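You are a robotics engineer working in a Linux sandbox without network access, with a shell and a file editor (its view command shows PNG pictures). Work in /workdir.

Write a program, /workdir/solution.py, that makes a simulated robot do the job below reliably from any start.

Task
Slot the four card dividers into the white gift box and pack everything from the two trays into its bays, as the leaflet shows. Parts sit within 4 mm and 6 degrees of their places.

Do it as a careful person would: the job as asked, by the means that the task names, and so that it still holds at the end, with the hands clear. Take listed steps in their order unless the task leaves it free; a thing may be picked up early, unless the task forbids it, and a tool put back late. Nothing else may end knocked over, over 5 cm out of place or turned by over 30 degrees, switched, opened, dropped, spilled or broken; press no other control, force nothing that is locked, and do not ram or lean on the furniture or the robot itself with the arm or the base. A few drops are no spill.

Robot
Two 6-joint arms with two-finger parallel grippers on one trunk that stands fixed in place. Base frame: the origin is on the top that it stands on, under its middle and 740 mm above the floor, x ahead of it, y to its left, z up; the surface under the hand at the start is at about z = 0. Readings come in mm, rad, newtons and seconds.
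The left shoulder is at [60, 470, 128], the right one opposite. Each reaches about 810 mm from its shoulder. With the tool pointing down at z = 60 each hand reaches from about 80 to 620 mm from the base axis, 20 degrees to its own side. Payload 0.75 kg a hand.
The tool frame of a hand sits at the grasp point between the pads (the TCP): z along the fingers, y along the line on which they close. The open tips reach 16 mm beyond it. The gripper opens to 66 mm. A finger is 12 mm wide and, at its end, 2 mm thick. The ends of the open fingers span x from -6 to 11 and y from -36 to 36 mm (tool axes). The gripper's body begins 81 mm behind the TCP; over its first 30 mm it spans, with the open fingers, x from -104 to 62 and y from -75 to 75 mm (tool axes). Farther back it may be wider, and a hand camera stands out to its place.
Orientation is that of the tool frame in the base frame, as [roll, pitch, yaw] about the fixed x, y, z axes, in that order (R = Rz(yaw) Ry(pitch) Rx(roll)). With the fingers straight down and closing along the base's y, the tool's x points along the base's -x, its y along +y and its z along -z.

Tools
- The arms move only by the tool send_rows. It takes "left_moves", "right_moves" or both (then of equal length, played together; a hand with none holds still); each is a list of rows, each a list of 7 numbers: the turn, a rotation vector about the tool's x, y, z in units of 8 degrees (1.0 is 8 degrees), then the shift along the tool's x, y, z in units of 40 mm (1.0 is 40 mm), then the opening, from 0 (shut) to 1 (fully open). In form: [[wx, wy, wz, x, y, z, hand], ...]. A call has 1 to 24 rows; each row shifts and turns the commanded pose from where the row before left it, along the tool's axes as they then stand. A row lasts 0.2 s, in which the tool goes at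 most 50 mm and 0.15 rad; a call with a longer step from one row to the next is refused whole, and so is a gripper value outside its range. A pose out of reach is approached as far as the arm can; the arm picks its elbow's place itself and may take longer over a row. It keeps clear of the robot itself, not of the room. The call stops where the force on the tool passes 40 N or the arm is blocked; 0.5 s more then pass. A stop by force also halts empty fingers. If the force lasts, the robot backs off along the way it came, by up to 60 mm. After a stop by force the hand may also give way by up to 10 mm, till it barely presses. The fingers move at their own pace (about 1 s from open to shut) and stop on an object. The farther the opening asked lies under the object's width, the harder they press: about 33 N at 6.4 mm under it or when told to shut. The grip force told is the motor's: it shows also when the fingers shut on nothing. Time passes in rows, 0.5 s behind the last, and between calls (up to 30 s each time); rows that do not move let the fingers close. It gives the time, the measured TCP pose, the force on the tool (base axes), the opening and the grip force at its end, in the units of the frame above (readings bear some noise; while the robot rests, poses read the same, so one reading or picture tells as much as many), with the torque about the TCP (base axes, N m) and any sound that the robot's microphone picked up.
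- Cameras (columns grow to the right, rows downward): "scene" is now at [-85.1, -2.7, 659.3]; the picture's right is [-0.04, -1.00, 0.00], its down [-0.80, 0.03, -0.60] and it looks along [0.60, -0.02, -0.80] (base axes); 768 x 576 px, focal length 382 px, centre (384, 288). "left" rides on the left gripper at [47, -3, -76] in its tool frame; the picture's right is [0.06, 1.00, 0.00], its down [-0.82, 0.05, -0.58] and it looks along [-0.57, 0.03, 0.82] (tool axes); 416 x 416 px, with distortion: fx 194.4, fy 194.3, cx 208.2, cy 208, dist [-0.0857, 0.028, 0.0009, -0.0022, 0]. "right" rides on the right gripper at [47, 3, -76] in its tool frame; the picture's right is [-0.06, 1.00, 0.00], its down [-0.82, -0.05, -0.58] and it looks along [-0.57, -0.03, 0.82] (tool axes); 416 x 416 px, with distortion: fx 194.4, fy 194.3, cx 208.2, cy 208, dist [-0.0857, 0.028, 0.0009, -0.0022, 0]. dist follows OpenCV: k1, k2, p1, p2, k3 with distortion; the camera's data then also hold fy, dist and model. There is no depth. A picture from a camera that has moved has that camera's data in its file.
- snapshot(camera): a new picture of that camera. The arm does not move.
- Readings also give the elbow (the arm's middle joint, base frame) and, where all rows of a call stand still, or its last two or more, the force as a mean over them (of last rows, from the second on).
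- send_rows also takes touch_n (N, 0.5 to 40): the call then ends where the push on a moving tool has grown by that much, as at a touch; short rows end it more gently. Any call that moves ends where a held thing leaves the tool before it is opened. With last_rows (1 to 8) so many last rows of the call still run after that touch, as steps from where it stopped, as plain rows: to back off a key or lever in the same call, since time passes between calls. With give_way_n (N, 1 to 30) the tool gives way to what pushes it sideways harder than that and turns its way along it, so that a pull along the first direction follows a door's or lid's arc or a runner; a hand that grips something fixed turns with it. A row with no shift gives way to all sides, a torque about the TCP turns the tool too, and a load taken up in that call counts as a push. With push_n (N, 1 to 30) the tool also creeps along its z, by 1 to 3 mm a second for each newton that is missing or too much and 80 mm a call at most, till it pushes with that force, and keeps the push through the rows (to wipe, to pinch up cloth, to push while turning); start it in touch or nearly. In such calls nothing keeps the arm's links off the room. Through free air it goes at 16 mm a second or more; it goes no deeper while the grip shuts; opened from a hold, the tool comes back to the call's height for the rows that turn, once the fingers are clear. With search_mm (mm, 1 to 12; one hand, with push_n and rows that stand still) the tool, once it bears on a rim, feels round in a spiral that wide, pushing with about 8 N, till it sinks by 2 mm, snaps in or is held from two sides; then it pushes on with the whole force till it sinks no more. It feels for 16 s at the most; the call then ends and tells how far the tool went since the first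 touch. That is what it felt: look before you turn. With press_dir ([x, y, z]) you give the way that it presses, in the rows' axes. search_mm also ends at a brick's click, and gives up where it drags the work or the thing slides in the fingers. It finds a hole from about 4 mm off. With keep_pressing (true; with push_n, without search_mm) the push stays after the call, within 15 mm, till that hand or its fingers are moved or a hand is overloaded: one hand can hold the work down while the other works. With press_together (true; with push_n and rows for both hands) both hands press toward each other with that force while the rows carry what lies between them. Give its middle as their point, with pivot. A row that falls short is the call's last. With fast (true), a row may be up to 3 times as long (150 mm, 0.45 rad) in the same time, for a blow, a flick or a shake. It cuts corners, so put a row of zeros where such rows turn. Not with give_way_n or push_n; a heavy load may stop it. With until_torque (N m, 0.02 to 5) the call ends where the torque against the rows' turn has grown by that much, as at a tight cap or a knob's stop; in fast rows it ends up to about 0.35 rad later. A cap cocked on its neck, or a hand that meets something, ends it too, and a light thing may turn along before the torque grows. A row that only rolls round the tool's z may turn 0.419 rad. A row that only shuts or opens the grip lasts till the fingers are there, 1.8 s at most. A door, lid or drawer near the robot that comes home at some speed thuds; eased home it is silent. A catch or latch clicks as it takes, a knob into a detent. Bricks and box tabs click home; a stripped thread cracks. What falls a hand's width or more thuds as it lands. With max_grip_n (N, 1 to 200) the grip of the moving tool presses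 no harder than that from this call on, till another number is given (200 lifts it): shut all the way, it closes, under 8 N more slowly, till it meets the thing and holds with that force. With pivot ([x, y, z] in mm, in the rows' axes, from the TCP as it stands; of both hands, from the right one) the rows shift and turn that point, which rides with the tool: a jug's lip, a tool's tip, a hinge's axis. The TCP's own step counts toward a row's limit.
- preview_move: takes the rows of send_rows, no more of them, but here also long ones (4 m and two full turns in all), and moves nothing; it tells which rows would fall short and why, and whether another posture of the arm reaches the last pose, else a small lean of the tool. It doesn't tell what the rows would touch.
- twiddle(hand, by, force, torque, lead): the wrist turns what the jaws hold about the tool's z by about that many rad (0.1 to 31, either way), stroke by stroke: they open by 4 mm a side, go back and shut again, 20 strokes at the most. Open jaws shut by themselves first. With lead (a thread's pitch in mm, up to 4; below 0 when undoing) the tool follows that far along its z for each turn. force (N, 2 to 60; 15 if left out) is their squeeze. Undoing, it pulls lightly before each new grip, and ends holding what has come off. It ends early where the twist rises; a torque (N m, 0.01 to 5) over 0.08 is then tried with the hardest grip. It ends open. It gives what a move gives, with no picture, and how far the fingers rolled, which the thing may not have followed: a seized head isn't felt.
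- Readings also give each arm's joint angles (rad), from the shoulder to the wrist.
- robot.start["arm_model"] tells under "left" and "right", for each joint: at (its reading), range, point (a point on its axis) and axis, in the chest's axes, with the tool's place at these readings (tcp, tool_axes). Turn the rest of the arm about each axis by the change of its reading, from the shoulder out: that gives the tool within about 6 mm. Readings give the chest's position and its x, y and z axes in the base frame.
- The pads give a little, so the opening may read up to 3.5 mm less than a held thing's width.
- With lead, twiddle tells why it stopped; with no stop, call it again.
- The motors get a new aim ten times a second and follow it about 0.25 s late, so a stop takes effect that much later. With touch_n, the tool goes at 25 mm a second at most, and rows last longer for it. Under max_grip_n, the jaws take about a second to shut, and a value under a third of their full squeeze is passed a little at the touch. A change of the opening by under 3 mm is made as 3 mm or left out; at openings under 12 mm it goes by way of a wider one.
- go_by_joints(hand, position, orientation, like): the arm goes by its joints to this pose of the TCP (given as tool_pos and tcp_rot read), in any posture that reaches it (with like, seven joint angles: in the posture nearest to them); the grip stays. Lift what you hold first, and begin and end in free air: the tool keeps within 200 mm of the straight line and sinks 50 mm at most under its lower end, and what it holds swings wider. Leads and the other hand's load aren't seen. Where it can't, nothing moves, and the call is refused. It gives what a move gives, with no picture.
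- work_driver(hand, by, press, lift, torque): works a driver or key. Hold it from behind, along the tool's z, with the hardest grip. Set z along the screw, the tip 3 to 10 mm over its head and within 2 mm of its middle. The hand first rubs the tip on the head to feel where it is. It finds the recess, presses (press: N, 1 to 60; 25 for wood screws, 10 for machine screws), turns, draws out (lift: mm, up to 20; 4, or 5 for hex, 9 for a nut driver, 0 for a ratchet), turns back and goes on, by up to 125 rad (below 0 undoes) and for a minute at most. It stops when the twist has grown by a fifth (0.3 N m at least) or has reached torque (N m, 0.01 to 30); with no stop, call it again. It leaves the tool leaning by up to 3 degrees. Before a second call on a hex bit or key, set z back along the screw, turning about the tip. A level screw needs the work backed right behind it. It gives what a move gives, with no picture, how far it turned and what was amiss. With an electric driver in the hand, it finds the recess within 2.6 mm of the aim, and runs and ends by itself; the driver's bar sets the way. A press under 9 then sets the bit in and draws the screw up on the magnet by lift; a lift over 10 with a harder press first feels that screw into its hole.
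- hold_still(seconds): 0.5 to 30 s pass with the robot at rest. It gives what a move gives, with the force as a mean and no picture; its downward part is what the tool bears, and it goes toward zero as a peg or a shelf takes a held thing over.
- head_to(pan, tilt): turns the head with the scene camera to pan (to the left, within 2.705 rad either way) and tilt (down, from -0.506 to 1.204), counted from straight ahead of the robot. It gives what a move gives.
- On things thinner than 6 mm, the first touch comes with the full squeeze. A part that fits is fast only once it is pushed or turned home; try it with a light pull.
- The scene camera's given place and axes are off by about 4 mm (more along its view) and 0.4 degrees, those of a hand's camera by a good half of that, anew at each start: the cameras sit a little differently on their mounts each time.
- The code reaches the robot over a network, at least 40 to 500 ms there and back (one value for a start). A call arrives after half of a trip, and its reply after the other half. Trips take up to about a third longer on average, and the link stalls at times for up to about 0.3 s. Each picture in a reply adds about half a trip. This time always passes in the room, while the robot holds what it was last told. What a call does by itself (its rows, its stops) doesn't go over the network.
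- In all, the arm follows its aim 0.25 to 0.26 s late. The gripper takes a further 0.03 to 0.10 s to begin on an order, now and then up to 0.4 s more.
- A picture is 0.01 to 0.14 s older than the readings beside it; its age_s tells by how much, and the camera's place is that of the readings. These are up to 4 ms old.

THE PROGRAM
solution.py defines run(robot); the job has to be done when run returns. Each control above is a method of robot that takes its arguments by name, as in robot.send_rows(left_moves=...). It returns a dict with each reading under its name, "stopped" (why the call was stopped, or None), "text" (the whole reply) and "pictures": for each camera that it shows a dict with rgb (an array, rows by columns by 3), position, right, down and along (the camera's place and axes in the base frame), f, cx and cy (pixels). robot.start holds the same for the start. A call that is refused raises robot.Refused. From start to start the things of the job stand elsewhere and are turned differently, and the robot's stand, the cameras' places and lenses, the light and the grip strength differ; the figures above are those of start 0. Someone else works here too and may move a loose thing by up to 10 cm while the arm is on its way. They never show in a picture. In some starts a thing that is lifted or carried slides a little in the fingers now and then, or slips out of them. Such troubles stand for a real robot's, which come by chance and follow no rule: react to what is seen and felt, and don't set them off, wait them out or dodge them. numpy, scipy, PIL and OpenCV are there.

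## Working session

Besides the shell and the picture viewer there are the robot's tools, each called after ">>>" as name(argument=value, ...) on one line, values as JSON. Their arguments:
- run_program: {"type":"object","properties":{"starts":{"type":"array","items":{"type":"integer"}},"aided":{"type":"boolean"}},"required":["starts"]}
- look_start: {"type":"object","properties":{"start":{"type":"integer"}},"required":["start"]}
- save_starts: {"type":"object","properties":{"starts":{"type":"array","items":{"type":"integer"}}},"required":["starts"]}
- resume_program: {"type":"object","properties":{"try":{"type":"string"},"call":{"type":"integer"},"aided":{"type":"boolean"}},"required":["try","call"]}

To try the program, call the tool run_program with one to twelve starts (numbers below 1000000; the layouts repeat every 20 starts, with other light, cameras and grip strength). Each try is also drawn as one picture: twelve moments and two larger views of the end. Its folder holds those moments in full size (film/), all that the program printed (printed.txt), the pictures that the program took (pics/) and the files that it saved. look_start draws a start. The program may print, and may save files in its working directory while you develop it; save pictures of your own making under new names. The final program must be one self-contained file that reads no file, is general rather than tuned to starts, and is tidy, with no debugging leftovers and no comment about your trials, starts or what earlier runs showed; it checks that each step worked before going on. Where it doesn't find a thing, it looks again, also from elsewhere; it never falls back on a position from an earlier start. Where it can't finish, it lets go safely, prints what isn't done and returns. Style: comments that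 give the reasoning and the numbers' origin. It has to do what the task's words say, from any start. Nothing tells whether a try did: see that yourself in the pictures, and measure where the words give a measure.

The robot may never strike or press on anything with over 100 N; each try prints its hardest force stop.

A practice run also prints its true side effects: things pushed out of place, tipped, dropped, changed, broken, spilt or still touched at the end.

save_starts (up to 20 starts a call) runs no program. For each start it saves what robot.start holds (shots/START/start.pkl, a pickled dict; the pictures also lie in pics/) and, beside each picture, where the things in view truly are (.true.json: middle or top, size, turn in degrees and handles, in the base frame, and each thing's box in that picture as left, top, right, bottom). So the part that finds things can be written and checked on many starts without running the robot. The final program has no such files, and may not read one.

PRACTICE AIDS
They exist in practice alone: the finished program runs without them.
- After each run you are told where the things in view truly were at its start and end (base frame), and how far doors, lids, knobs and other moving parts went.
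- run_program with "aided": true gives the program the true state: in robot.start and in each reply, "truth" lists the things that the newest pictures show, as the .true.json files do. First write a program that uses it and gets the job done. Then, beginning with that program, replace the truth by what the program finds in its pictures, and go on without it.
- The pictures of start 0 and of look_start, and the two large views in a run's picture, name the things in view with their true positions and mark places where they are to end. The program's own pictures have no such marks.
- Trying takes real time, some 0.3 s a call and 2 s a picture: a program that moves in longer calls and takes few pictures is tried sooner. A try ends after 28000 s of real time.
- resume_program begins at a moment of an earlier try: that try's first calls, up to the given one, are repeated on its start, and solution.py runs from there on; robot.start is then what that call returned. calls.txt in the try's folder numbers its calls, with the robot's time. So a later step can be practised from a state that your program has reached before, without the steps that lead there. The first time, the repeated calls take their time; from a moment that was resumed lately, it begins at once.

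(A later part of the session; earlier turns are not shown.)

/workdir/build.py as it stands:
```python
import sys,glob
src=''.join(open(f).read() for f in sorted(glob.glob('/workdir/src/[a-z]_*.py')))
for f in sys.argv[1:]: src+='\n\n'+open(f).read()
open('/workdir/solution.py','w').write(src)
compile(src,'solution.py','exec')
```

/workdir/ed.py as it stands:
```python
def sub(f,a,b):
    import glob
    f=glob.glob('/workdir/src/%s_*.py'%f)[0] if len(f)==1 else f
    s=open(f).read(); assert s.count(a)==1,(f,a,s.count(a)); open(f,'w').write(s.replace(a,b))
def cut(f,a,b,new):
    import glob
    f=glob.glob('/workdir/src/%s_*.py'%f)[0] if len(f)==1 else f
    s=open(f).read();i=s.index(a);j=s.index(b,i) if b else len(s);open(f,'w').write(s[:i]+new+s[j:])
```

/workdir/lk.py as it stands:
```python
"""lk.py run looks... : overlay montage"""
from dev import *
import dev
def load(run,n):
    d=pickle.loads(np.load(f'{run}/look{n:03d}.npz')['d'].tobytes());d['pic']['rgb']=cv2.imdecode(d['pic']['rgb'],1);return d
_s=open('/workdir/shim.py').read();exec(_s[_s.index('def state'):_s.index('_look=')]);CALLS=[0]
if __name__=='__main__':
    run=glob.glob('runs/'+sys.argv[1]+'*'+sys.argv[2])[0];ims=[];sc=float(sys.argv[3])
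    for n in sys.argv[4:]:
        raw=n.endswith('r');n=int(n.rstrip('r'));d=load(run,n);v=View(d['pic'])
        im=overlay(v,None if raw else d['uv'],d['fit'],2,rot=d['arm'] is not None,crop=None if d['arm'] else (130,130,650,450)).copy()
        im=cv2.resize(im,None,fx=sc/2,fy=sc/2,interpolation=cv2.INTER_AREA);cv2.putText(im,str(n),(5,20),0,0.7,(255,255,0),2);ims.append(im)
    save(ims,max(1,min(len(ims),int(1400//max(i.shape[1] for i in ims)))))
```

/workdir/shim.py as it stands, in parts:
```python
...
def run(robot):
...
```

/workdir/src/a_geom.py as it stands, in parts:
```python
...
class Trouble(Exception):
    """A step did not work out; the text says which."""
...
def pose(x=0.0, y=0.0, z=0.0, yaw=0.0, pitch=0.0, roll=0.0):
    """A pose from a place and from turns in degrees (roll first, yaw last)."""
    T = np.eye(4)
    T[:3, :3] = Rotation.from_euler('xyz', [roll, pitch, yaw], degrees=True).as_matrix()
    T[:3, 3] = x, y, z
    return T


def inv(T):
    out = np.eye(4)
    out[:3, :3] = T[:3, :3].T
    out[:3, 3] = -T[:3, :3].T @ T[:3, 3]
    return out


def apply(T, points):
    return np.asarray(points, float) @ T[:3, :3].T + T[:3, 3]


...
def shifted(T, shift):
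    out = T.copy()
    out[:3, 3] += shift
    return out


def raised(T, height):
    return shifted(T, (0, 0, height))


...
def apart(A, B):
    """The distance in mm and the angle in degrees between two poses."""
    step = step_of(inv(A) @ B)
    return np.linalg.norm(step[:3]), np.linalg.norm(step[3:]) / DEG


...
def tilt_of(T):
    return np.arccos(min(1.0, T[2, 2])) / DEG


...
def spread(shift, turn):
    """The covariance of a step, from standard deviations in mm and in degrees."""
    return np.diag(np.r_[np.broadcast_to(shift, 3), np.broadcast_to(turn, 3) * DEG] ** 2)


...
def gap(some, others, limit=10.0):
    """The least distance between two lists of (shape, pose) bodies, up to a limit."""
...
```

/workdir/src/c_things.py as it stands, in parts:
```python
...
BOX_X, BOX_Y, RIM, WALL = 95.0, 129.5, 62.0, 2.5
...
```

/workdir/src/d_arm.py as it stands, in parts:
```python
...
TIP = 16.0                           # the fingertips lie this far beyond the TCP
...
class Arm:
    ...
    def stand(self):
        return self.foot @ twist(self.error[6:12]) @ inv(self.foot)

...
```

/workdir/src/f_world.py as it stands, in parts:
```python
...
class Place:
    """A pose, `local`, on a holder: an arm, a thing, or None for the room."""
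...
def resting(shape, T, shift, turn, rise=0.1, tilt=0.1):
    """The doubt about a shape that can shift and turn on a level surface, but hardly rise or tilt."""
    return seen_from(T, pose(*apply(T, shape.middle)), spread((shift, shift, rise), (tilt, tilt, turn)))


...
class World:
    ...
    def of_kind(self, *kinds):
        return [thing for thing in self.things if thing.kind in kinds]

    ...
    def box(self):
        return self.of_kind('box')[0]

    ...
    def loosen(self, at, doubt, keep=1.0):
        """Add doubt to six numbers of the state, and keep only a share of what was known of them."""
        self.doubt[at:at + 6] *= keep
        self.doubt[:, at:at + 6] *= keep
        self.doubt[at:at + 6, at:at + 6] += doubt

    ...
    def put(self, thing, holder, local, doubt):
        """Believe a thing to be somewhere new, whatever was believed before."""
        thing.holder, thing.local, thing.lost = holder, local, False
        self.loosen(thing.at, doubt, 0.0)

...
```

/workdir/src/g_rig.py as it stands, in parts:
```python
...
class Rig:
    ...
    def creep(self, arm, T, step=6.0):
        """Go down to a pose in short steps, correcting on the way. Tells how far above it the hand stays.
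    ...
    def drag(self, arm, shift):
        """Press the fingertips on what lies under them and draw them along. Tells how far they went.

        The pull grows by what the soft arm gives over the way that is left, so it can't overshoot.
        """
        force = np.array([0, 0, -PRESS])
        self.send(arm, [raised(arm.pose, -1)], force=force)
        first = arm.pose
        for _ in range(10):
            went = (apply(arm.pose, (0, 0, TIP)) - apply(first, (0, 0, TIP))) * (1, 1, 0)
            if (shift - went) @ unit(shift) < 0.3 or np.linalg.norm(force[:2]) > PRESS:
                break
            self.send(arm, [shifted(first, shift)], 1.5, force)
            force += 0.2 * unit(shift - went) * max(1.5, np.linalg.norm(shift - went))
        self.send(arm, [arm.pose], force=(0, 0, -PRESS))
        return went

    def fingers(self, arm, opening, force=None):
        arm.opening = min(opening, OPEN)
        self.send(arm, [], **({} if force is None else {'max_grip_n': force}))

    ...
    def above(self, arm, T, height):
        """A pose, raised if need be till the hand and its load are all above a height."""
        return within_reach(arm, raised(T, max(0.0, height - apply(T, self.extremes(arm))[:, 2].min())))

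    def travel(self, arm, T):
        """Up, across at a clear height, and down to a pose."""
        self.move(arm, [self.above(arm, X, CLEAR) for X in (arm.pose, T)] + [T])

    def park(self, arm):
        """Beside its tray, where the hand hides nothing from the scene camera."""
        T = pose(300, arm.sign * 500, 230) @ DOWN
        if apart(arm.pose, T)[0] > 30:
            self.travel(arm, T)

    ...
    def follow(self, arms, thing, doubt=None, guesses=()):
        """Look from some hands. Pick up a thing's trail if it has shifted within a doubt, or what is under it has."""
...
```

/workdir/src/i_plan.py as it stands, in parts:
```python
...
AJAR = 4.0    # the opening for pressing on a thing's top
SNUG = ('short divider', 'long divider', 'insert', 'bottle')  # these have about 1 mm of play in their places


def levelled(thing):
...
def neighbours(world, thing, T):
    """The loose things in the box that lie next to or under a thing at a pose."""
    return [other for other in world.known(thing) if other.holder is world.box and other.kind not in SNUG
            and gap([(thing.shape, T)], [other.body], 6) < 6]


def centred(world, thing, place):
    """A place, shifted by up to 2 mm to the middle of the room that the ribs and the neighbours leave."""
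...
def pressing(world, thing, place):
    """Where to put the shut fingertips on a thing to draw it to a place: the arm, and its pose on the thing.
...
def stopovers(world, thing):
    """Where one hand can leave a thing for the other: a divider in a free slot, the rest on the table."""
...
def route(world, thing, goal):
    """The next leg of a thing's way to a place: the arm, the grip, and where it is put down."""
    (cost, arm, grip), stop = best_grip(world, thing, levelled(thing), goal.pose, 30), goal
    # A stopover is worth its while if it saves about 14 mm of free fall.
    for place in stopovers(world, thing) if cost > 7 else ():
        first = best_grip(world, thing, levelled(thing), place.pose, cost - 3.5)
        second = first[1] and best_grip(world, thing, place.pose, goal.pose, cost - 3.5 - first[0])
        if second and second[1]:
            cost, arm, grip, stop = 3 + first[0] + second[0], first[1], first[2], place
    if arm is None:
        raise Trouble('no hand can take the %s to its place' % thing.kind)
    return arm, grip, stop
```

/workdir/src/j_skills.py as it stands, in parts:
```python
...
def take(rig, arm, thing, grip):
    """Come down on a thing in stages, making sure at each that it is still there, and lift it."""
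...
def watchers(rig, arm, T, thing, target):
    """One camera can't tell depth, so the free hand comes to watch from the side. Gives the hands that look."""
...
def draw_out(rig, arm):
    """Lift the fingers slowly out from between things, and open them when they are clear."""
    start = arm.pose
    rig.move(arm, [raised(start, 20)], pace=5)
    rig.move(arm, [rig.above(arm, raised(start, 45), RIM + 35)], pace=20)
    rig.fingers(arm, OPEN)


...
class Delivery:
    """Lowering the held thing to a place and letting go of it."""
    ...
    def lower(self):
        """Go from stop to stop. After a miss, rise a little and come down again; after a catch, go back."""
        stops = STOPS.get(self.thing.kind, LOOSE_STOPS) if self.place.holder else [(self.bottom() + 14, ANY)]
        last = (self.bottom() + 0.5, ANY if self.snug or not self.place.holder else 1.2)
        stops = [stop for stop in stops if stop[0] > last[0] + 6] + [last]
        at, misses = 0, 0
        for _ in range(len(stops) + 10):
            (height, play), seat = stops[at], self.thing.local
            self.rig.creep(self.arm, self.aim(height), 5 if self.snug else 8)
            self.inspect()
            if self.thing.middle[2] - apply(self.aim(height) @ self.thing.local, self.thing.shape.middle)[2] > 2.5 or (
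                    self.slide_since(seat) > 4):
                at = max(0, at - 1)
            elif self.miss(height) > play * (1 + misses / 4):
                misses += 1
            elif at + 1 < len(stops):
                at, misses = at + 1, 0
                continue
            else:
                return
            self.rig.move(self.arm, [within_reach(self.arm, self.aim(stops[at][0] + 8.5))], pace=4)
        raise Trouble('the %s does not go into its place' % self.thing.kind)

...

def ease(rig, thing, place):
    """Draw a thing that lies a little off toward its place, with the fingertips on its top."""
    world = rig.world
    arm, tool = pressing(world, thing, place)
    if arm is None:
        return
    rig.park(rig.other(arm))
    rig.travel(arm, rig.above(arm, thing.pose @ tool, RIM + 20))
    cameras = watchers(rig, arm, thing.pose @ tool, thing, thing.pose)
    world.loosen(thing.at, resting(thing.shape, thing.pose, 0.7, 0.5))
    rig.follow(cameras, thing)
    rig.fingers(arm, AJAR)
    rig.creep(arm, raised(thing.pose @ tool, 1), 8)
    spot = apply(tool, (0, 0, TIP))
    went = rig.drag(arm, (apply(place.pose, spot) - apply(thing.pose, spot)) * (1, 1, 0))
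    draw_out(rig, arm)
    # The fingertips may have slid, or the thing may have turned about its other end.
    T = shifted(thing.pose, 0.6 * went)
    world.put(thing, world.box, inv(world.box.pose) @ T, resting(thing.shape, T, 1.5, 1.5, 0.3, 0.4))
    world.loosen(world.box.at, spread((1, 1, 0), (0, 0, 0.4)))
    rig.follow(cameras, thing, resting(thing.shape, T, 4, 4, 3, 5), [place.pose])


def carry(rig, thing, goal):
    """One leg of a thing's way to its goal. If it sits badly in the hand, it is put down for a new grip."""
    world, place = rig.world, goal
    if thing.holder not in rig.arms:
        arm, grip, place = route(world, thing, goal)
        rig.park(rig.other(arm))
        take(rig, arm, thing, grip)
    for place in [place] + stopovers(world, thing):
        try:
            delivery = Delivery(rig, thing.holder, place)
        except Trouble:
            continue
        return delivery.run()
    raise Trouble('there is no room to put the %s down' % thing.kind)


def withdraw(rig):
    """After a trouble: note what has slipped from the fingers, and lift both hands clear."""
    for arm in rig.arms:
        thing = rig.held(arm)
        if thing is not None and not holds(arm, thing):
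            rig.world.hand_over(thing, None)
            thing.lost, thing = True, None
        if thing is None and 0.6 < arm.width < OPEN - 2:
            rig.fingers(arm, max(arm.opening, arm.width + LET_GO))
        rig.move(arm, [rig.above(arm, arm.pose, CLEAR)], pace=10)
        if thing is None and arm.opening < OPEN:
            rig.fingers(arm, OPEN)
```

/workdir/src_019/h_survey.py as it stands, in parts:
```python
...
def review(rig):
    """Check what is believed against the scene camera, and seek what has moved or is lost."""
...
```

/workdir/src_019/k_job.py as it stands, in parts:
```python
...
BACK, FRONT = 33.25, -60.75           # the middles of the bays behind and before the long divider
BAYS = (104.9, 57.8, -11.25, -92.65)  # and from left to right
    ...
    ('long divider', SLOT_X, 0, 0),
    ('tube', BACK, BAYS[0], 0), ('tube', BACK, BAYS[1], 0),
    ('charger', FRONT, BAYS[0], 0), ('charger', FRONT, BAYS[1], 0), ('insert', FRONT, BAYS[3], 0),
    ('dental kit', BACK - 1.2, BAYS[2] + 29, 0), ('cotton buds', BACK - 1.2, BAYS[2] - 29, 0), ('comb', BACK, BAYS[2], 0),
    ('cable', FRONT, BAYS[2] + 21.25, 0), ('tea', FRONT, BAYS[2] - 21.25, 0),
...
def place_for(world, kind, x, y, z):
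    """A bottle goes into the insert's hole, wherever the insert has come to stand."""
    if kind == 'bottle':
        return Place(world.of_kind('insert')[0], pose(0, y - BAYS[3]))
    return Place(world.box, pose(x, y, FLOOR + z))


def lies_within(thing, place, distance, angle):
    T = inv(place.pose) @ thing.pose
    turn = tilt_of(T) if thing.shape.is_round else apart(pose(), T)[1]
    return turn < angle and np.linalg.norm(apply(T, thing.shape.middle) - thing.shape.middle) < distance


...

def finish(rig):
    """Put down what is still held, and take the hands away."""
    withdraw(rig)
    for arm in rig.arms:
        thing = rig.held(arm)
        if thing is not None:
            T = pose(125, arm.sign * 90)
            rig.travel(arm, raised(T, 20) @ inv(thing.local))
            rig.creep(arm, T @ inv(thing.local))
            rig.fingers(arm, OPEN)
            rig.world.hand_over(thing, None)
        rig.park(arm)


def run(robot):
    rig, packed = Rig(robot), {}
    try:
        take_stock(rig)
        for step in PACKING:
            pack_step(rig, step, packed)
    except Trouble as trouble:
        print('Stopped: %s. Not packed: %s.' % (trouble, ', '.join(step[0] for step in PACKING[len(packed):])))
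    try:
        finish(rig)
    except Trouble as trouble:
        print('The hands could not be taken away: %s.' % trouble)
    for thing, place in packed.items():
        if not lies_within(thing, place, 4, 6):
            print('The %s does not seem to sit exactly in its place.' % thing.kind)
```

View /workdir/start0/pics/000_scene.png

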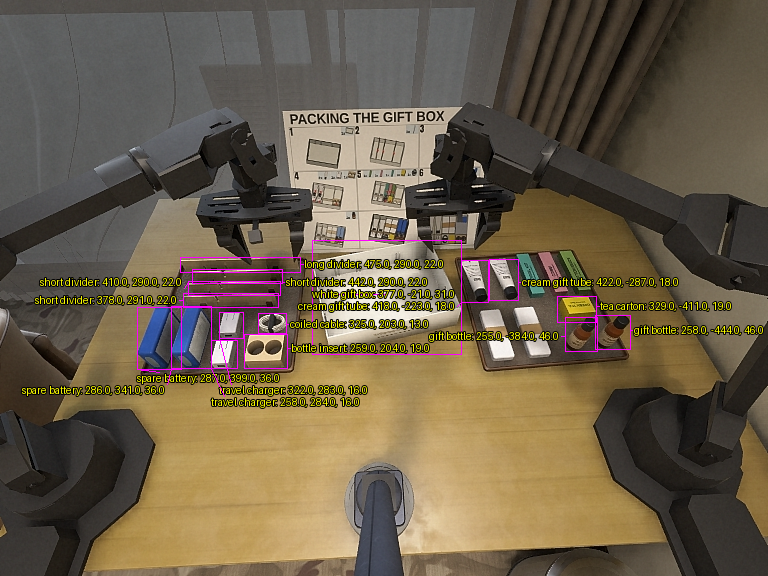

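```bash
cd /workdir && cat > e40.py <<'EOF'
from ed import *
cut('k',"def lies_within","def finish",'''def lies_within(thing, place, distance):
    """Whether a thing rests within some mm of a place. The task allows 1.5 degrees for each mm."""
    T = inv(place.pose) @ thing.pose
    turn = tilt_of(T) if thing.shape.is_round else apart(pose(), T)[1]
    shift = np.linalg.norm(apply(T, thing.shape.middle) - thing.shape.middle)
    return max(shift, turn / 1.5) < distance and not thing.lost and not isinstance(thing.holder, Arm)


def make_room(rig, thing, place, packed):
    """Where the things beside a place leave a gap of less than 2 mm, draw them a little outward."""
    for other in neighbours(rig.world, thing, place.pose) * 2:
        home = packed.get(other)
        if home and home.local[2, 3] == place.local[2, 3] and other.kind not in TALL and (
                gap([(thing.shape, place.pose)], [other.body]) < 2):
            ease(rig, other, Place(home.holder, home.local @ pose(y=np.copysign(1.5, (home.local - place.local)[1, 3]))))


def advance(rig, thing, place, packed):
    """Do the next thing that brings a thing nearer to its place."""
    world = rig.world
    easy = thing.holder is world.box and thing.kind not in SNUG + TALL
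    if easy and lies_within(thing, place, 9) and tilt_of(thing.pose) < 4 and ease(rig, thing, place):
        return
    if thing.holder not in rig.arms:
        make_room(rig, thing, place, packed)
    goal = centred(world, thing, place)
    if not carry(rig, thing, goal) and not (easy and ease(rig, thing, goal)):
        raise Trouble('no hand can take the %s to its place' % thing.kind)


def pack(rig, thing, place, packed):
    """Bring a thing to its place. After any trouble, take stock again and go on from how things then stand.

    The pictures place a thing to within 1 mm, so the aim is tighter than the task's 4 mm. It widens
    with each correction. What has to be taken out again for one gets more leeway from the start.
    """
    trouble, leeway = None, 3.2 if thing.kind in SNUG + TALL else 2.0
    for _ in range(14):
        try:
            if trouble:
                withdraw(rig)
                review(rig)
                set_aside(rig, thing)
            trouble = None
            if lies_within(thing, place, leeway):
                return
            leeway += 0.6 * lies_within(thing, place, 9)
            advance(rig, thing, place, packed)
        except Trouble as news:
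            trouble = news
    if not lies_within(thing, place, 9):
        raise trouble or Trouble('the %s does not stay in its place' % thing.kind)


def pack_step(rig, step, packed):
    """Pack the nearest thing that is left of a step's kind."""
    world, kind = rig.world, step[0]
    place = place_for(world, *step)
    left = [thing for thing in world.of_kind(kind) if thing not in packed]
    if not left:
        raise Trouble('no %s was found' % kind)
    thing = min(left, key=lambda thing: apart(thing.pose, world.box.pose)[0])
    pack(rig, thing, place, packed)
    packed[thing] = place


''')
sub('k',"lies_within(thing, place, 4, 6)","lies_within(thing, place, 4)")
sub('k',"('tube', BACK, BAYS[0], 0), ('tube', BACK, BAYS[1], 0),","('tube', BACK + 1.3, BAYS[0], 0), ('tube', BACK + 1.3, BAYS[1], 0),")
sub('k',"('dental kit', BACK - 1.2, BAYS[2] + 29, 0), ('cotton buds', BACK - 1.2, BAYS[2] - 29, 0)","('dental kit', BACK, BAYS[2] + 29, 0), ('cotton buds', BACK, BAYS[2] - 29, 0)")
sub('i',"""  # these have about 1 mm of play in their places
""","""  # these have about 1 mm of play in their places
TALL = ('battery',)                                           # and this would topple if drawn by its top
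""")
sub('i',"""    if arm is None:
        raise Trouble('no hand can take the %s to its place' % thing.kind)
""","")
sub('i','''the arm, the grip, and where it is put down."""''','''the arm (None if there is no way), the grip, and the leg's end."""''')
cut('j',"def ease","def withdraw",'''def ease(rig, thing, place):
    """Draw a thing toward a place close by, with the fingertips on its top. Tells whether a hand got there."""
    world = rig.world
    arm, tool = pressing(world, thing, place)
    if arm is None:
        return False
    rig.park(rig.other(arm))
    rig.travel(arm, rig.above(arm, thing.pose @ tool, RIM + 20))
    cameras = watchers(rig, arm, thing.pose @ tool, thing, thing.pose)
    world.loosen(thing.at, resting(thing.shape, thing.pose, 0.7, 0.5))
    rig.follow(cameras, thing)
    rig.fingers(arm, AJAR)
    rig.creep(arm, raised(thing.pose @ tool, 1), 8)
    spot = apply(tool, (0, 0, TIP))
    went = rig.drag(arm, (apply(place.pose, spot) - apply(thing.pose, spot)) * (1, 1, 0))
    draw_out(rig, arm)
    # The fingertips may have slid, or the thing may have turned about its other end.
    T = shifted(thing.pose, 0.6 * went)
    world.put(thing, world.box, inv(world.box.pose) @ T, resting(thing.shape, T, 1.5, 1.5, 0.3, 0.4))
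    world.loosen(world.box.at, spread((1, 1, 0), (0, 0, 0.4)))
    rig.follow(cameras, thing, resting(thing.shape, T, 4, 4, 3, 5), [place.pose])
    return True


def deliver(rig, thing, places):
    """Put the held thing down at the first of some places that has room for it as it sits in the hand."""
    for place in places:
        try:
            delivery = Delivery(rig, thing.holder, place)
        except Trouble:
            continue
        return delivery.run()
    raise Trouble('there is no room to put the %s down' % thing.kind)


def carry(rig, thing, goal):
    """One leg of a thing's way to its goal. Tells whether there is a way."""
    if thing.holder not in rig.arms:
        arm, grip, goal = route(rig.world, thing, goal)
        if arm is None:
            return False
        rig.park(rig.other(arm))
        take(rig, arm, thing, grip)
    deliver(rig, thing, [goal] + stopovers(rig.world, thing))
    return True


def set_aside(rig, thing):
    """After a trouble, a fresh grip is the safest. Only a divider can't stand on the table for one."""
    if thing.holder in rig.arms and not thing.kind.endswith('divider'):
        deliver(rig, thing, stopovers(rig.world, thing))


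''')
sub('j',"""        at, misses = 0, 0
        for _ in range(len(stops) + 10):""","""        at, misses, catches = 0, 0, 0
        while catches < (5 if self.snug else 3) and misses < 8:""")
sub('j',"                at = max(0, at - 1)\n","                at, catches = max(0, at - 1), catches + 1\n")
sub('g',"for _ in range(10):\n            went","for _ in range(14):\n            went")
sub('g',"force += 0.2 * unit","force += 0.14 * unit")
EOF
python3 e40.py && python3 build.py shim.py && (timeout 560 python3 fake.py 1 9 16 2>&1 | tail -5; grep -v "look\|follow\|inspect\|force" runs/fake_start1/log.txt | cut -c1-140 | head -60)
```

```text
The dental kit does not seem to sit exactly in its place.
The cotton buds does not seem to sit exactly in its place.
The towel does not seem to sit exactly in its place.
took 101 s calls 919 looks 219 events left []

[40 54s] CHECKPOINT 9
[40 54s] route 0.2 s [31.8 17.8  4. ]
[40 54s] == take dental kit right [ 426.  -356.7   12.1] grip [ 0.  0. 25.] [0. 0. 0.]
[50 62s] gripped 26.3 10 [ 0.  -0.   0.1  0.  -0.  -0. ]
[52 64s] release [ 0.  -0.8  4.6 20.   0.   0. ] bottom 4.0 at [31.8 17.8  4. ]
[81 90s] PLACED dental kit 0.81/112 [-0.  -2.9  0.2  0.2  0.1  0.1]
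[81 90s] == ease dental kit [-1.5 -2.9  0.2  0.2  0.1  0.1]
[100 117s]  drag [ 2.   3.7 -0. ] went [ 3.3  6.3 -0. ]
[105 120s] EASED dental kit 0.90/130 [-1.9 -3.6  0.3  0.2 -0.1  0.1]
[105 120s] == ease dental kit [-1.9 -3.6  0.3  0.2 -0.1  0.1]
[124 146s]  drag [ 2.   3.7 -0. ] went [ 2.9  6.6 -0. ]
[129 149s] EASED dental kit 0.90/129 [-1.8 -3.6  0.3  0.3 -0.2  0. ]
[129 149s] == ease dental kit [-1.8 -3.6  0.3  0.3 -0.2  0. ]
[148 175s]  drag [ 2.1  3.7 -0. ] went [ 4.   5.9 -0. ]
[153 178s] EASED dental kit 0.89/132 [-1.7 -3.6  0.3  0.4 -0.3  0.1]
[153 178s] == ease dental kit [-1.7 -3.6  0.3  0.4 -0.3  0.1]
[172 203s]  drag [ 2.   3.6 -0. ] went [ 3.7  6.  -0. ]
[177 207s] EASED dental kit 0.90/130 [-1.7 -3.6  0.4  0.4 -0.4  0.1]
[177 207s] CHECKPOINT 10
[177 207s] route 0.2 s [ 31.8 -39.8   4. ]
[178 210s] == take cotton buds right [ 422.4 -456.8   12.2] grip [ 0.  0. 25.] [0. 0. 0.]
[188 219s] gripped 26.3 10 [-0.   0.  -0.1 -0.  -0.   0. ]
[190 222s] release [  0.    0.8   4.6 -20.    0.   -0. ] bottom 4.1 at [ 31.8 -39.8   4. ]
[219 247s] PLACED cotton buds 0.85/158 [ 0.   3.1  0.  -0.3  0.1 -0. ]
[219 247s] == ease cotton buds [-1.5  3.6  0.  -0.3  0.1 -0. ]
[236 268s]  drag [ 1.6 -4.3 -0. ] went [-1.1 -7.2 -0. ]
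[241 271s] EASED cotton buds 0.93/167 [-2.1  4.1  0.  -0.3 -0.1 -0. ]
[241 271s] == ease cotton buds [-2.1  4.1  0.  -0.3 -0.1 -0. ]
[258 293s]  drag [ 1.7 -4.3 -0. ] went [-0.5 -7.4 -0. ]
[263 296s] EASED cotton buds 0.94/166 [-2.   4.2  0.  -0.3 -0.2 -0.1]
[263 296s] == ease cotton buds [-2.   4.2  0.  -0.3 -0.2 -0.1]
[280 317s]  drag [ 1.7 -4.3 -0. ] went [-0.4 -7.5 -0. ]
[285 320s] EASED cotton buds 0.93/167 [-2.   4.1  0.  -0.3 -0.2 -0. ]
[285 320s] == ease cotton buds [-2.   4.1  0.  -0.3 -0.2 -0. ]
[302 342s]  drag [ 1.7 -4.3 -0. ] went [-0.4 -7.5 -0. ]
[307 345s] EASED cotton buds 0.93/167 [-2.   4.1 -0.  -0.2 -0.2 -0.1]
[307 345s] == ease cotton buds [-2.   4.1 -0.  -0.2 -0.2 -0.1]
[324 366s]  drag [ 1.8 -4.2  0. ] went [-0.4 -7.5 -0. ]
[329 370s] EASED cotton buds 0.93/167 [-2.   4.1 -0.  -0.2 -0.2 -0.1]
[329 370s] CHECKPOINT 11
[329 370s] == ease dental kit [-2.  -5.3  0.3  0.4 -0.3 -0.1]
[348 396s]  drag [ 2.1  5.3 -0. ] went [ 3.6  9.  -0. ]
[353 400s] EASED dental kit 0.90/130 [-1.8 -5.1  0.3  0.5 -0.4  0.1]
[353 400s] == ease cotton buds [-1.8  5.7 -0.  -0.2 -0.2  0. ]
[370 421s]  drag [ 1.6 -5.8  0. ] went [-1.6 -8.8 -0. ]
[375 424s] EASED cotton buds 0.94/167 [-2.1  5.6 -0.  -0.2 -0.2 -0.1]
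[375 424s] == ease dental kit [-2.  -5.2  0.2  0.4 -0.4 -0.1]
[394 451s]  drag [ 2.2  5.2 -0. ] went [ 3.5  9.1 -0. ]
[399 454s] EASED dental kit 0.90/130 [-1.8 -5.1  0.3  0.5 -0.4  0. ]
[399 454s] == ease cotton buds [-1.8  5.7  0.  -0.2 -0.2  0. ]
[416 475s]  drag [ 1.6 -5.8  0. ] went [-1.5 -8.9 -0. ]
[421 479s] EASED cotton buds 0.94/167 [-2.1  5.7 -0.  -0.2 -0.2 -0.1]
[421 479s] route 0.3 s [ 33.2 -11.2   4. ]
[422 483s] == take comb right [ 424.2 -406.4   12. ] grip [ 0.  0. 25.] [0. 0. 0.]
[432 491s] gripped 26.3 10 [ 0.1  0.1 -0.1 -0.2 -0.1  0.1]
[434 494s] release [ 0.9 -0.  10.7 -0.  10.  -0. ] bottom 5.1 at [ 33.2 -11.2   4. ]
[463 519s] PLACED comb 0.62/155 [-0.1 -0.9 -0.1  0.2 -0.3  1.4]
[463 519s] CHECKPOINT 12
[463 519s] route 2.1 s [125.   0.   0.]
[464 523s] == take cable left [319.8 162.9  13.1] grip [ 0.  0. 22.] [0. 0. 0.]
```

```bash
cd /workdir && cat t32.py t34.py; grep -n "cable" runs/018_start1/log.txt runs/018_start2/log.txt | cut -c1-170
```

```text
from lk import *
for a in sys.argv[2:]:
    r,s,n=a.split(':');d=load(f'runs/{r}_start{s}',int(n));w=restore(d['before']);arm=next((x for x in w.arms if x.side==d['arm']),None);v=w.look(d['pic'],arm);o=restore(d['after'])
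    print(a,'%.2f'%v.fit,[('%.2f->%.2f/%d'%(u.match,t.match,t.points),st6(t.local)) for t,u in zip(w.things,o.things) if t.kind.startswith(sys.argv[1]) and t.points>25])
"""accuracy of re-finding loose things in the box from a perturbed prior"""
from lz2 import *
import collections,re;E=collections.defaultdict(list);rng=np.random.default_rng(1)
for run in ('019_start4','019_start5','018_start1','018_start2','020_start5'):
  L=[];cases=[]
  for l in open(f'runs/{run}/log.txt'):
    m=re.match(r'\[(\d+) \S+ look (\d+) (\w+)',l)
    if m: L.append(m.groups())
    m=re.match(r'\[(\d+) \S+ (PLACED|EASED) (tube|charger|cable|tea|battery)',l)
    if m: cases.append((m.group(3),list({a:int(n) for c,n,a in L if c==m.group(1)}.values())))
  for kind,ns in cases:
    try: D=[load('runs/'+run,n) for n in ns]
    except Exception: continue
    for k in range(4):
        w=restore(D[0]['before']);arms=[next(x for x in w.arms if x.side==d['arm']) for d in D]
        t=min(w.of_kind(kind),key=lambda t:np.linalg.norm((t.middle-apply(arms[0].pose,(0,0,16)))[:2]))
        if t.holder is not w.box: break
        for u in w.things:
            if u.holder is w.box and u.kind not in SNUG and true_local(D[0],w,u) is not None: u.local=true_local(D[0],w,u)
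        X=t.local@pose(*rng.normal(0,1.7,2),0,rng.normal(0,1));w.put(t,w.box,X,resting(t.shape,X,2,2,0.3,0.4))
        w.look_together([d['pic'] for d in D],arms);T=true_local(D[0],w,t)
        if T is not None: E[kind].append(np.r_[(t.local-T)[:2,3],t.match,t.points])
for k in sorted(E): a=np.array(E[k]);print(k,len(a),'mean',a.mean(0),'sd',a.std(0)[:3],'max',np.abs(a[:,:2]-a[:,:2].mean(0)).max(0),'minmatch %.2f'%a[:,2].min())
runs/018_start1/log.txt:623:[733 1153s] == take cable left [320.1 165.7  13.2] grip [ 0.  0. 22.] [0. 0. 0.]
runs/018_start1/log.txt:625:[735 1157s]  follow cable 0.57/168 on 0.74 TRUE [-18.8 211.8  13.5] yaw 89 tilt 0 est [-20.8 213.7  13.4]
runs/018_start1/log.txt:627:[738 1160s]  follow cable 0.52/181 on 0.70 TRUE [-18.8 211.8  13.5] yaw 89 tilt 0 est [-20.7 214.   13.2]
runs/018_start1/log.txt:629:[741 1164s]  follow cable 0.55/182 on 0.69 TRUE [-18.8 211.8  13.6] yaw 89 tilt 0 est [-20.7 214.2  13. ]
runs/018_start1/log.txt:633:[746 1176s]  follow cable 0.41/188 on 0.78 TRUE [-62.1  11.4 105.4] yaw 0 tilt 2 est [-64.1  11.6 106.6]
runs/018_start1/log.txt:637:[750 1182s]  follow cable 0.38/188 on 0.74 TRUE [-59.1  10.4  77.4] yaw 0 tilt 2 est [-60.9  10.8  79.3]
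runs/018_start1/log.txt:640:[755 1190s]  follow cable 0.45/192 on 0.70 TRUE [-59.1  10.4  46.4] yaw 0 tilt 3 est [-60.7  10.5  47.8]
runs/018_start1/log.txt:644:[761 1199s]  follow cable 0.50/116 on 0.76 TRUE [-59.1  10.4  13.4] yaw 0 tilt 0 est [-59.7  11.2  12.9]
runs/018_start1/log.txt:645:[761 1199s] PLACED cable 0.50/116 [ 1.   1.3 -0.1  0.6  0.3  1.4]
runs/018_start1/log.txt:1157:[1329 2036s] FINAL cable [-60.1  11.9   4.5   1.3   3.3   1.2] 0.63
runs/018_start2/log.txt:662:[773 1344s] == take cable left [319.  173.3  13.3] grip [ 0.  0. 22.] [0. 0. 0.]
runs/018_start2/log.txt:664:[775 1348s]  follow cable 0.61/162 on 0.74 TRUE [ -1.1 214.   13.4] yaw -87 tilt 0 est [ -2.9 215.9  13.2]
runs/018_start2/log.txt:666:[778 1352s]  follow cable 0.57/182 on 0.71 TRUE [ -1.1 214.   13.5] yaw -87 tilt 0 est [ -2.8 216.1  13.1]
runs/018_start2/log.txt:668:[782 1358s]  follow cable 0.58/183 on 0.70 TRUE [ -1.1 214.   13.5] yaw -87 tilt 0 est [ -2.8 216.2  13. ]
runs/018_start2/log.txt:672:[787 1370s]  follow cable 0.37/187 on 0.80 TRUE [-65.2   9.4 113.2] yaw 0 tilt 2 est [-64.3  10.6 111.7]
runs/018_start2/log.txt:675:[792 1378s]  follow cable 0.37/191 on 0.78 TRUE [-62.1   8.5  81.2] yaw 0 tilt 0 est [-61.7   9.8  80.2]
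runs/018_start2/log.txt:678:[797 1387s]  follow cable 0.48/194 on 0.75 TRUE [-61.    8.5  49.2] yaw -1 tilt 0 est [-60.9  10.4  47.7]
runs/018_start2/log.txt:682:[803 1395s]  follow cable 0.50/115 on 0.77 TRUE [-60.9   7.4  13.2] yaw 0 tilt 0 est [-61.1   8.2  13.1]
runs/018_start2/log.txt:683:[803 1395s] PLACED cable 0.50/115 [-0.4 -1.8  0.1  0.4  0.4  0.1]
runs/018_start2/log.txt:866:[1033 1791s] look 307 right fit 0.71 innov 0.2 0.10 cable:0.07
runs/018_start2/log.txt:1203:[1358 2300s] FINAL cable [-61.5   9.6   4.4   1.5   2.7   1.3] 0.75
```

```bash
cd /workdir && python3 - <<'EOF'
from ed import *
sub('k','''draw them a little outward."""''','''draw them outward, clear of the back ribs."""''')
sub('k',"pose(y=np.copysign(1.5, (home.local - place.local)[1, 3]))))","pose(-0.8, np.copysign(1.5, (home.local - place.local)[1, 3]))))")
EOF
python3 build.py shim.py; cat lz.py; sed -n 624,645p runs/018_start1/log.txt | grep look | cut -c1-40; sed -n 663,683p runs/018_start2/log.txt | grep look | cut -c1-40
```

```text
"""lz.py kind size run:start:look[r] ... : zoom on one thing (held, else most points) with its outline"""
from lk import *
kind,size=sys.argv[1].replace('_',' '),int(sys.argv[2]);ims=[]
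for a in sys.argv[3:]:
    r,s,n=a.split(':');raw=n.endswith('r');n=int(n.rstrip('r'));d=load(f'runs/{r}_start{s}',n);w=restore(d['after']);arm=next((x for x in w.arms if x.side==d['arm']),None)
    v=w.view(d['pic'],arm);t=max(w.of_kind(kind),key=lambda t:t.points+1000*isinstance(t.holder,Arm))
    B=[t.body]+w.bodies(t)+w.blinds();o=Outline(v,B,[0],2.0);o.motion(v,B);p,wo=o.find_edges(v,2.0);fit=(wo*np.exp(-0.5*(p/0.9)**2)).max(1)
    lo,hi=o.uv.min(0),o.uv.max(0);c=(lo+hi)/2;h=(hi-lo).max()/2+10;k=size/(2*h)
    im=cv2.warpAffine(v.rgb,np.array([[k,0,-(c[0]-h)*k],[0,k,-(c[1]-h)*k]]),(size,size),flags=cv2.INTER_CUBIC)
    im=np.clip(255*(im/255.)**0.7,0,255).astype(np.uint8)
    for q,g in zip([] if raw else o.uv,fit): cv2.circle(im,tuple(int(x) for x in np.round((q-c+h)*k*16)),18,(0,220,0) if g>0.4 else (255,0,0),-1,cv2.LINE_AA,4)
    im=im[::-1,::-1].copy() if arm else im;cv2.putText(im,f'{s}:{n}',(5,20),0,0.6,(255,255,0),2);ims.append(im)
save(ims,max(1,min(len(ims),1400//size)))
[735 1157s] look 228 left fit 0.73 innov
[738 1160s] look 229 left fit 0.70 innov
[741 1164s] look 230 left fit 0.69 innov
[746 1176s] look 231 left fit 0.72 innov
[750 1182s] look 232 left fit 0.67 innov
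[755 1190s] look 233 left fit 0.65 innov
[761 1199s] look 234 left fit 0.76 innov
[775 1348s] look 243 left fit 0.72 innov
[778 1352s] look 244 left fit 0.71 innov
[782 1358s] look 245 left fit 0.70 innov
[787 1370s] look 246 left fit 0.73 innov
[792 1378s] look 247 left fit 0.71 innov
[797 1387s] look 248 left fit 0.70 innov
[803 1395s] look 249 left fit 0.76 innov
```

>>> run_program(starts=[3,4,5,6], aided=true)

```text
start 3: the program ran to its end; ended at 2132 s after 1378 calls; force stops 0; side effects: none; picture: runs/021_start3/film.png
truly, at the start (base frame, mm): white gift box middle [339.0, -73.0, 31.0], turned -95.0 degrees; short divider middle [437.0, 267.0, 22.0], turned -92.0 degrees; short divider middle [405.0, 268.0, 22.0], turned -92.0 degrees; short divider middle [373.0, 269.0, 22.0], turned -92.0 degrees; long divider middle [470.0, 266.0, 22.0], turned -92.0 degrees; bottle insert middle [252.0, 185.0, 19.0], turned -92.0 degrees; gift bottle middle [254.0, -425.0, 46.0], turned -91.0 degrees; gift bottle middle [254.0, -485.0, 46.0], turned -91.0 degrees; spare battery middle [284.0, 380.0, 36.0], turned -92.0 degrees; travel charger middle [317.0, 263.0, 16.0], turned -92.0 degrees; cream gift tube middle [427.0, -274.0, 18.0], turned -91.0 degrees; spare battery middle [283.0, 322.0, 36.0], turned -92.0 degrees; travel charger middle [253.0, 265.0, 16.0], turned -92.0 degrees; cream gift tube middle [426.0, -338.0, 18.0], turned -91.0 degrees; coiled cable middle [318.0, 183.0, 13.0], turned -2.0 degrees; tea carton middle [326.0, -455.0, 19.0], turned -1.0 degrees
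truly, at the end (base frame, mm): white gift box middle [337.0, -69.0, 31.0], turned -95.0 degrees; short divider middle [344.0, 12.0, 22.0], turned -5.0 degrees; short divider middle [340.0, -34.0, 22.0], turned -5.0 degrees; short divider middle [332.0, -126.0, 22.0], turned -5.0 degrees; long divider middle [310.0, -66.0, 22.0], turned -95.0 degrees; bottle insert middle [271.0, -156.0, 19.0], turned -97.0 degrees; gift bottle middle [269.0, -172.0, 46.0], turned -95.0 degrees; gift bottle middle [273.0, -139.0, 46.0], turned -96.0 degrees; spare battery middle [362.0, -148.0, 36.0], turned -95.0 degrees; travel charger middle [285.0, 41.0, 16.0], turned -96.0 degrees; cream gift tube middle [377.0, 33.0, 18.0], turned -94.0 degrees; spare battery middle [360.0, -178.0, 36.0], turned -94.0 degrees; travel charger middle [282.0, -6.0, 16.0], turned -95.0 degrees; cream gift tube middle [374.0, -17.0, 18.0], turned -94.0 degrees; coiled cable middle [278.0, -56.0, 13.0], turned -94.0 degrees; tea carton middle [274.0, -94.0, 19.0], turned -95.0 degrees

start 4: the program ran to its end; ended at 2236 s after 1411 calls; force stops 0; side effects: none; picture: runs/021_start4/film.png
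truly, at the start (base frame, mm): white gift box middle [364.0, -41.0, 31.0], turned -95.0 degrees; short divider middle [440.0, 265.0, 22.0], turned -90.0 degrees; short divider middle [408.0, 265.0, 22.0], turned -90.0 degrees; short divider middle [376.0, 265.0, 22.0], turned -90.0 degrees; long divider middle [473.0, 265.0, 22.0], turned -90.0 degrees; bottle insert middle [258.0, 177.0, 19.0], turned -90.0 degrees; gift bottle middle [260.0, -390.0, 46.0], turned -90.0 degrees; gift bottle middle [260.0, -450.0, 46.0], turned -90.0 degrees; spare battery middle [284.0, 373.0, 36.0], turned -90.0 degrees; travel charger middle [320.0, 257.0, 16.0], turned -90.0 degrees; cream gift tube middle [431.0, -237.0, 18.0], turned -90.0 degrees; spare battery middle [284.0, 315.0, 36.0], turned -90.0 degrees; travel charger middle [256.0, 257.0, 16.0], turned -90.0 degrees; cream gift tube middle [431.0, -301.0, 18.0], turned -90.0 degrees; coiled cable middle [324.0, 177.0, 13.0], turned 0.0 degrees; tea carton middle [332.0, -420.0, 19.0], turned 0.0 degrees
truly, at the end (base frame, mm): white gift box middle [362.0, -36.0, 31.0], turned -94.0 degrees; short divider middle [368.0, 45.0, 22.0], turned -4.0 degrees; short divider middle [364.0, -2.0, 22.0], turned -4.0 degrees; short divider middle [358.0, -93.0, 22.0], turned -5.0 degrees; long divider middle [334.0, -34.0, 22.0], turned -94.0 degrees; bottle insert middle [296.0, -124.0, 19.0], turned -96.0 degrees; gift bottle middle [295.0, -140.0, 46.0], turned -94.0 degrees; gift bottle middle [297.0, -108.0, 46.0], turned -95.0 degrees; spare battery middle [389.0, -114.0, 36.0], turned -94.0 degrees; travel charger middle [308.0, 72.0, 16.0], turned -94.0 degrees; cream gift tube middle [402.0, 65.0, 18.0],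 turned -93.0 degrees; spare battery middle [387.0, -143.0, 36.0], turned -94.0 degrees; travel charger middle [304.0, 26.0, 16.0], turned -95.0 degrees; cream gift tube middle [398.0, 18.0, 18.0], turned -94.0 degrees; coiled cable middle [303.0, -23.0, 13.0], turned -94.0 degrees; tea carton middle [298.0, -62.0, 19.0], turned -95.0 degrees

start 5: the program ran to its end; ended at 2365 s after 1391 calls; force stops 0; side effects: none; picture: runs/021_start5/film.png
truly, at the start (base frame, mm): white gift box middle [335.0, -43.0, 31.0], turned -89.0 degrees; short divider middle [438.0, 262.0, 22.0], turned -91.0 degrees; short divider middle [406.0, 263.0, 22.0], turned -91.0 degrees; short divider middle [374.0, 263.0, 22.0], turned -91.0 degrees; long divider middle [471.0, 262.0, 22.0], turned -91.0 degrees; bottle insert middle [255.0, 177.0, 19.0], turned -91.0 degrees; gift bottle middle [250.0, -381.0, 46.0], turned -93.0 degrees; gift bottle middle [246.0, -441.0, 46.0], turned -93.0 degrees; spare battery middle [284.0, 372.0, 36.0], turned -91.0 degrees; travel charger middle [318.0, 256.0, 16.0], turned -91.0 degrees; cream gift tube middle [429.0, -239.0, 18.0], turned -93.0 degrees; spare battery middle [283.0, 314.0, 36.0], turned -91.0 degrees; travel charger middle [254.0, 257.0, 16.0], turned -91.0 degrees; cream gift tube middle [425.0, -303.0, 18.0], turned -93.0 degrees; coiled cable middle [321.0, 176.0, 13.0], turned -1.0 degrees; tea carton middle [320.0, -416.0, 19.0], turned -3.0 degrees
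truly, at the end (base frame, mm): white gift box middle [333.0, -39.0, 31.0], turned -89.0 degrees; short divider middle [333.0, 42.0, 22.0], turned 1.0 degrees; short divider middle [333.0, -4.0, 22.0], turned 1.0 degrees; short divider middle [334.0, -96.0, 22.0], turned 0.0 degrees; long divider middle [306.0, -39.0, 22.0], turned -89.0 degrees; bottle insert middle [275.0, -131.0, 19.0], turned -91.0 degrees; gift bottle middle [275.0, -147.0, 46.0], turned -89.0 degrees; gift bottle middle [276.0, -115.0, 46.0], turned -90.0 degrees; spare battery middle [367.0, -114.0, 36.0], turned -89.0 degrees; travel charger middle [271.0, 65.0, 16.0], turned -90.0 degrees; cream gift tube middle [363.0, 65.0, 18.0], turned -89.0 degrees; spare battery middle [366.0, -145.0, 36.0], turned -90.0 degrees; travel charger middle [272.0, 19.0, 16.0], turned -90.0 degrees; cream gift tube middle [363.0, 19.0, 18.0], turned -89.0 degrees; coiled cable middle [273.0, -31.0, 13.0], turned -88.0 degrees; tea carton middle [273.0, -71.0, 19.0], turned -89.0 degrees

start 6: the program ran to its end; ended at 2397 s after 1549 calls; force stops 0; side effects: none; picture: runs/021_start6/film.png
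truly, at the start (base frame, mm): white gift box middle [326.0, -45.0, 31.0], turned -93.0 degrees; short divider middle [439.0, 249.0, 22.0], turned -90.0 degrees; short divider middle [407.0, 249.0, 22.0], turned -90.0 degrees; short divider middle [375.0, 250.0, 22.0], turned -90.0 degrees; long divider middle [472.0, 249.0, 22.0], turned -90.0 degrees; bottle insert middle [256.0, 163.0, 19.0], turned -90.0 degrees; gift bottle middle [245.0, -389.0, 46.0], turned -95.0 degrees; gift bottle middle [240.0, -449.0, 46.0], turned -95.0 degrees; spare battery middle [284.0, 358.0, 36.0], turned -90.0 degrees; travel charger middle [319.0, 242.0, 16.0], turned -90.0 degrees; cream gift tube middle [428.0, -252.0, 18.0], turned -95.0 degrees; spare battery middle [283.0, 300.0, 36.0], turned -90.0 degrees; travel charger middle [255.0, 243.0, 16.0], turned -90.0 degrees; cream gift tube middle [423.0, -315.0, 18.0], turned -95.0 degrees; coiled cable middle [322.0, 162.0, 13.0], turned 0.0 degrees; tea carton middle [314.0, -425.0, 19.0], turned -5.0 degrees
truly, at the end (base frame, mm): white gift box middle [324.0, -67.0, 31.0], turned -91.0 degrees; short divider middle [326.0, 15.0, 22.0], turned -1.0 degrees; short divider middle [325.0, -32.0, 22.0], turned -1.0 degrees; short divider middle [323.0, -123.0, 22.0], turned -1.0 degrees; long divider middle [297.0, -66.0, 22.0], turned -91.0 degrees; bottle insert middle [263.0, -157.0, 19.0], turned -92.0 degrees; gift bottle middle [263.0, -172.0, 46.0], turned -91.0 degrees; gift bottle middle [264.0, -141.0, 46.0], turned -92.0 degrees; spare battery middle [355.0, -142.0, 36.0], turned -91.0 degrees; travel charger middle [267.0, 39.0, 16.0], turned -94.0 degrees; cream gift tube middle [359.0, 38.0, 18.0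], turned -90.0 degrees; spare battery middle [353.0, -172.0, 36.0], turned -91.0 degrees; travel charger middle [266.0, -7.0, 16.0], turned -90.0 degrees; cream gift tube middle [358.0, -8.0, 18.0], turned -93.0 degrees; coiled cable middle [265.0, -56.0, 13.0], turned -90.0 degrees; tea carton middle [263.0, -96.0, 19.0], turned -91.0 degrees
The battery does not seem to sit exactly in its place.
```

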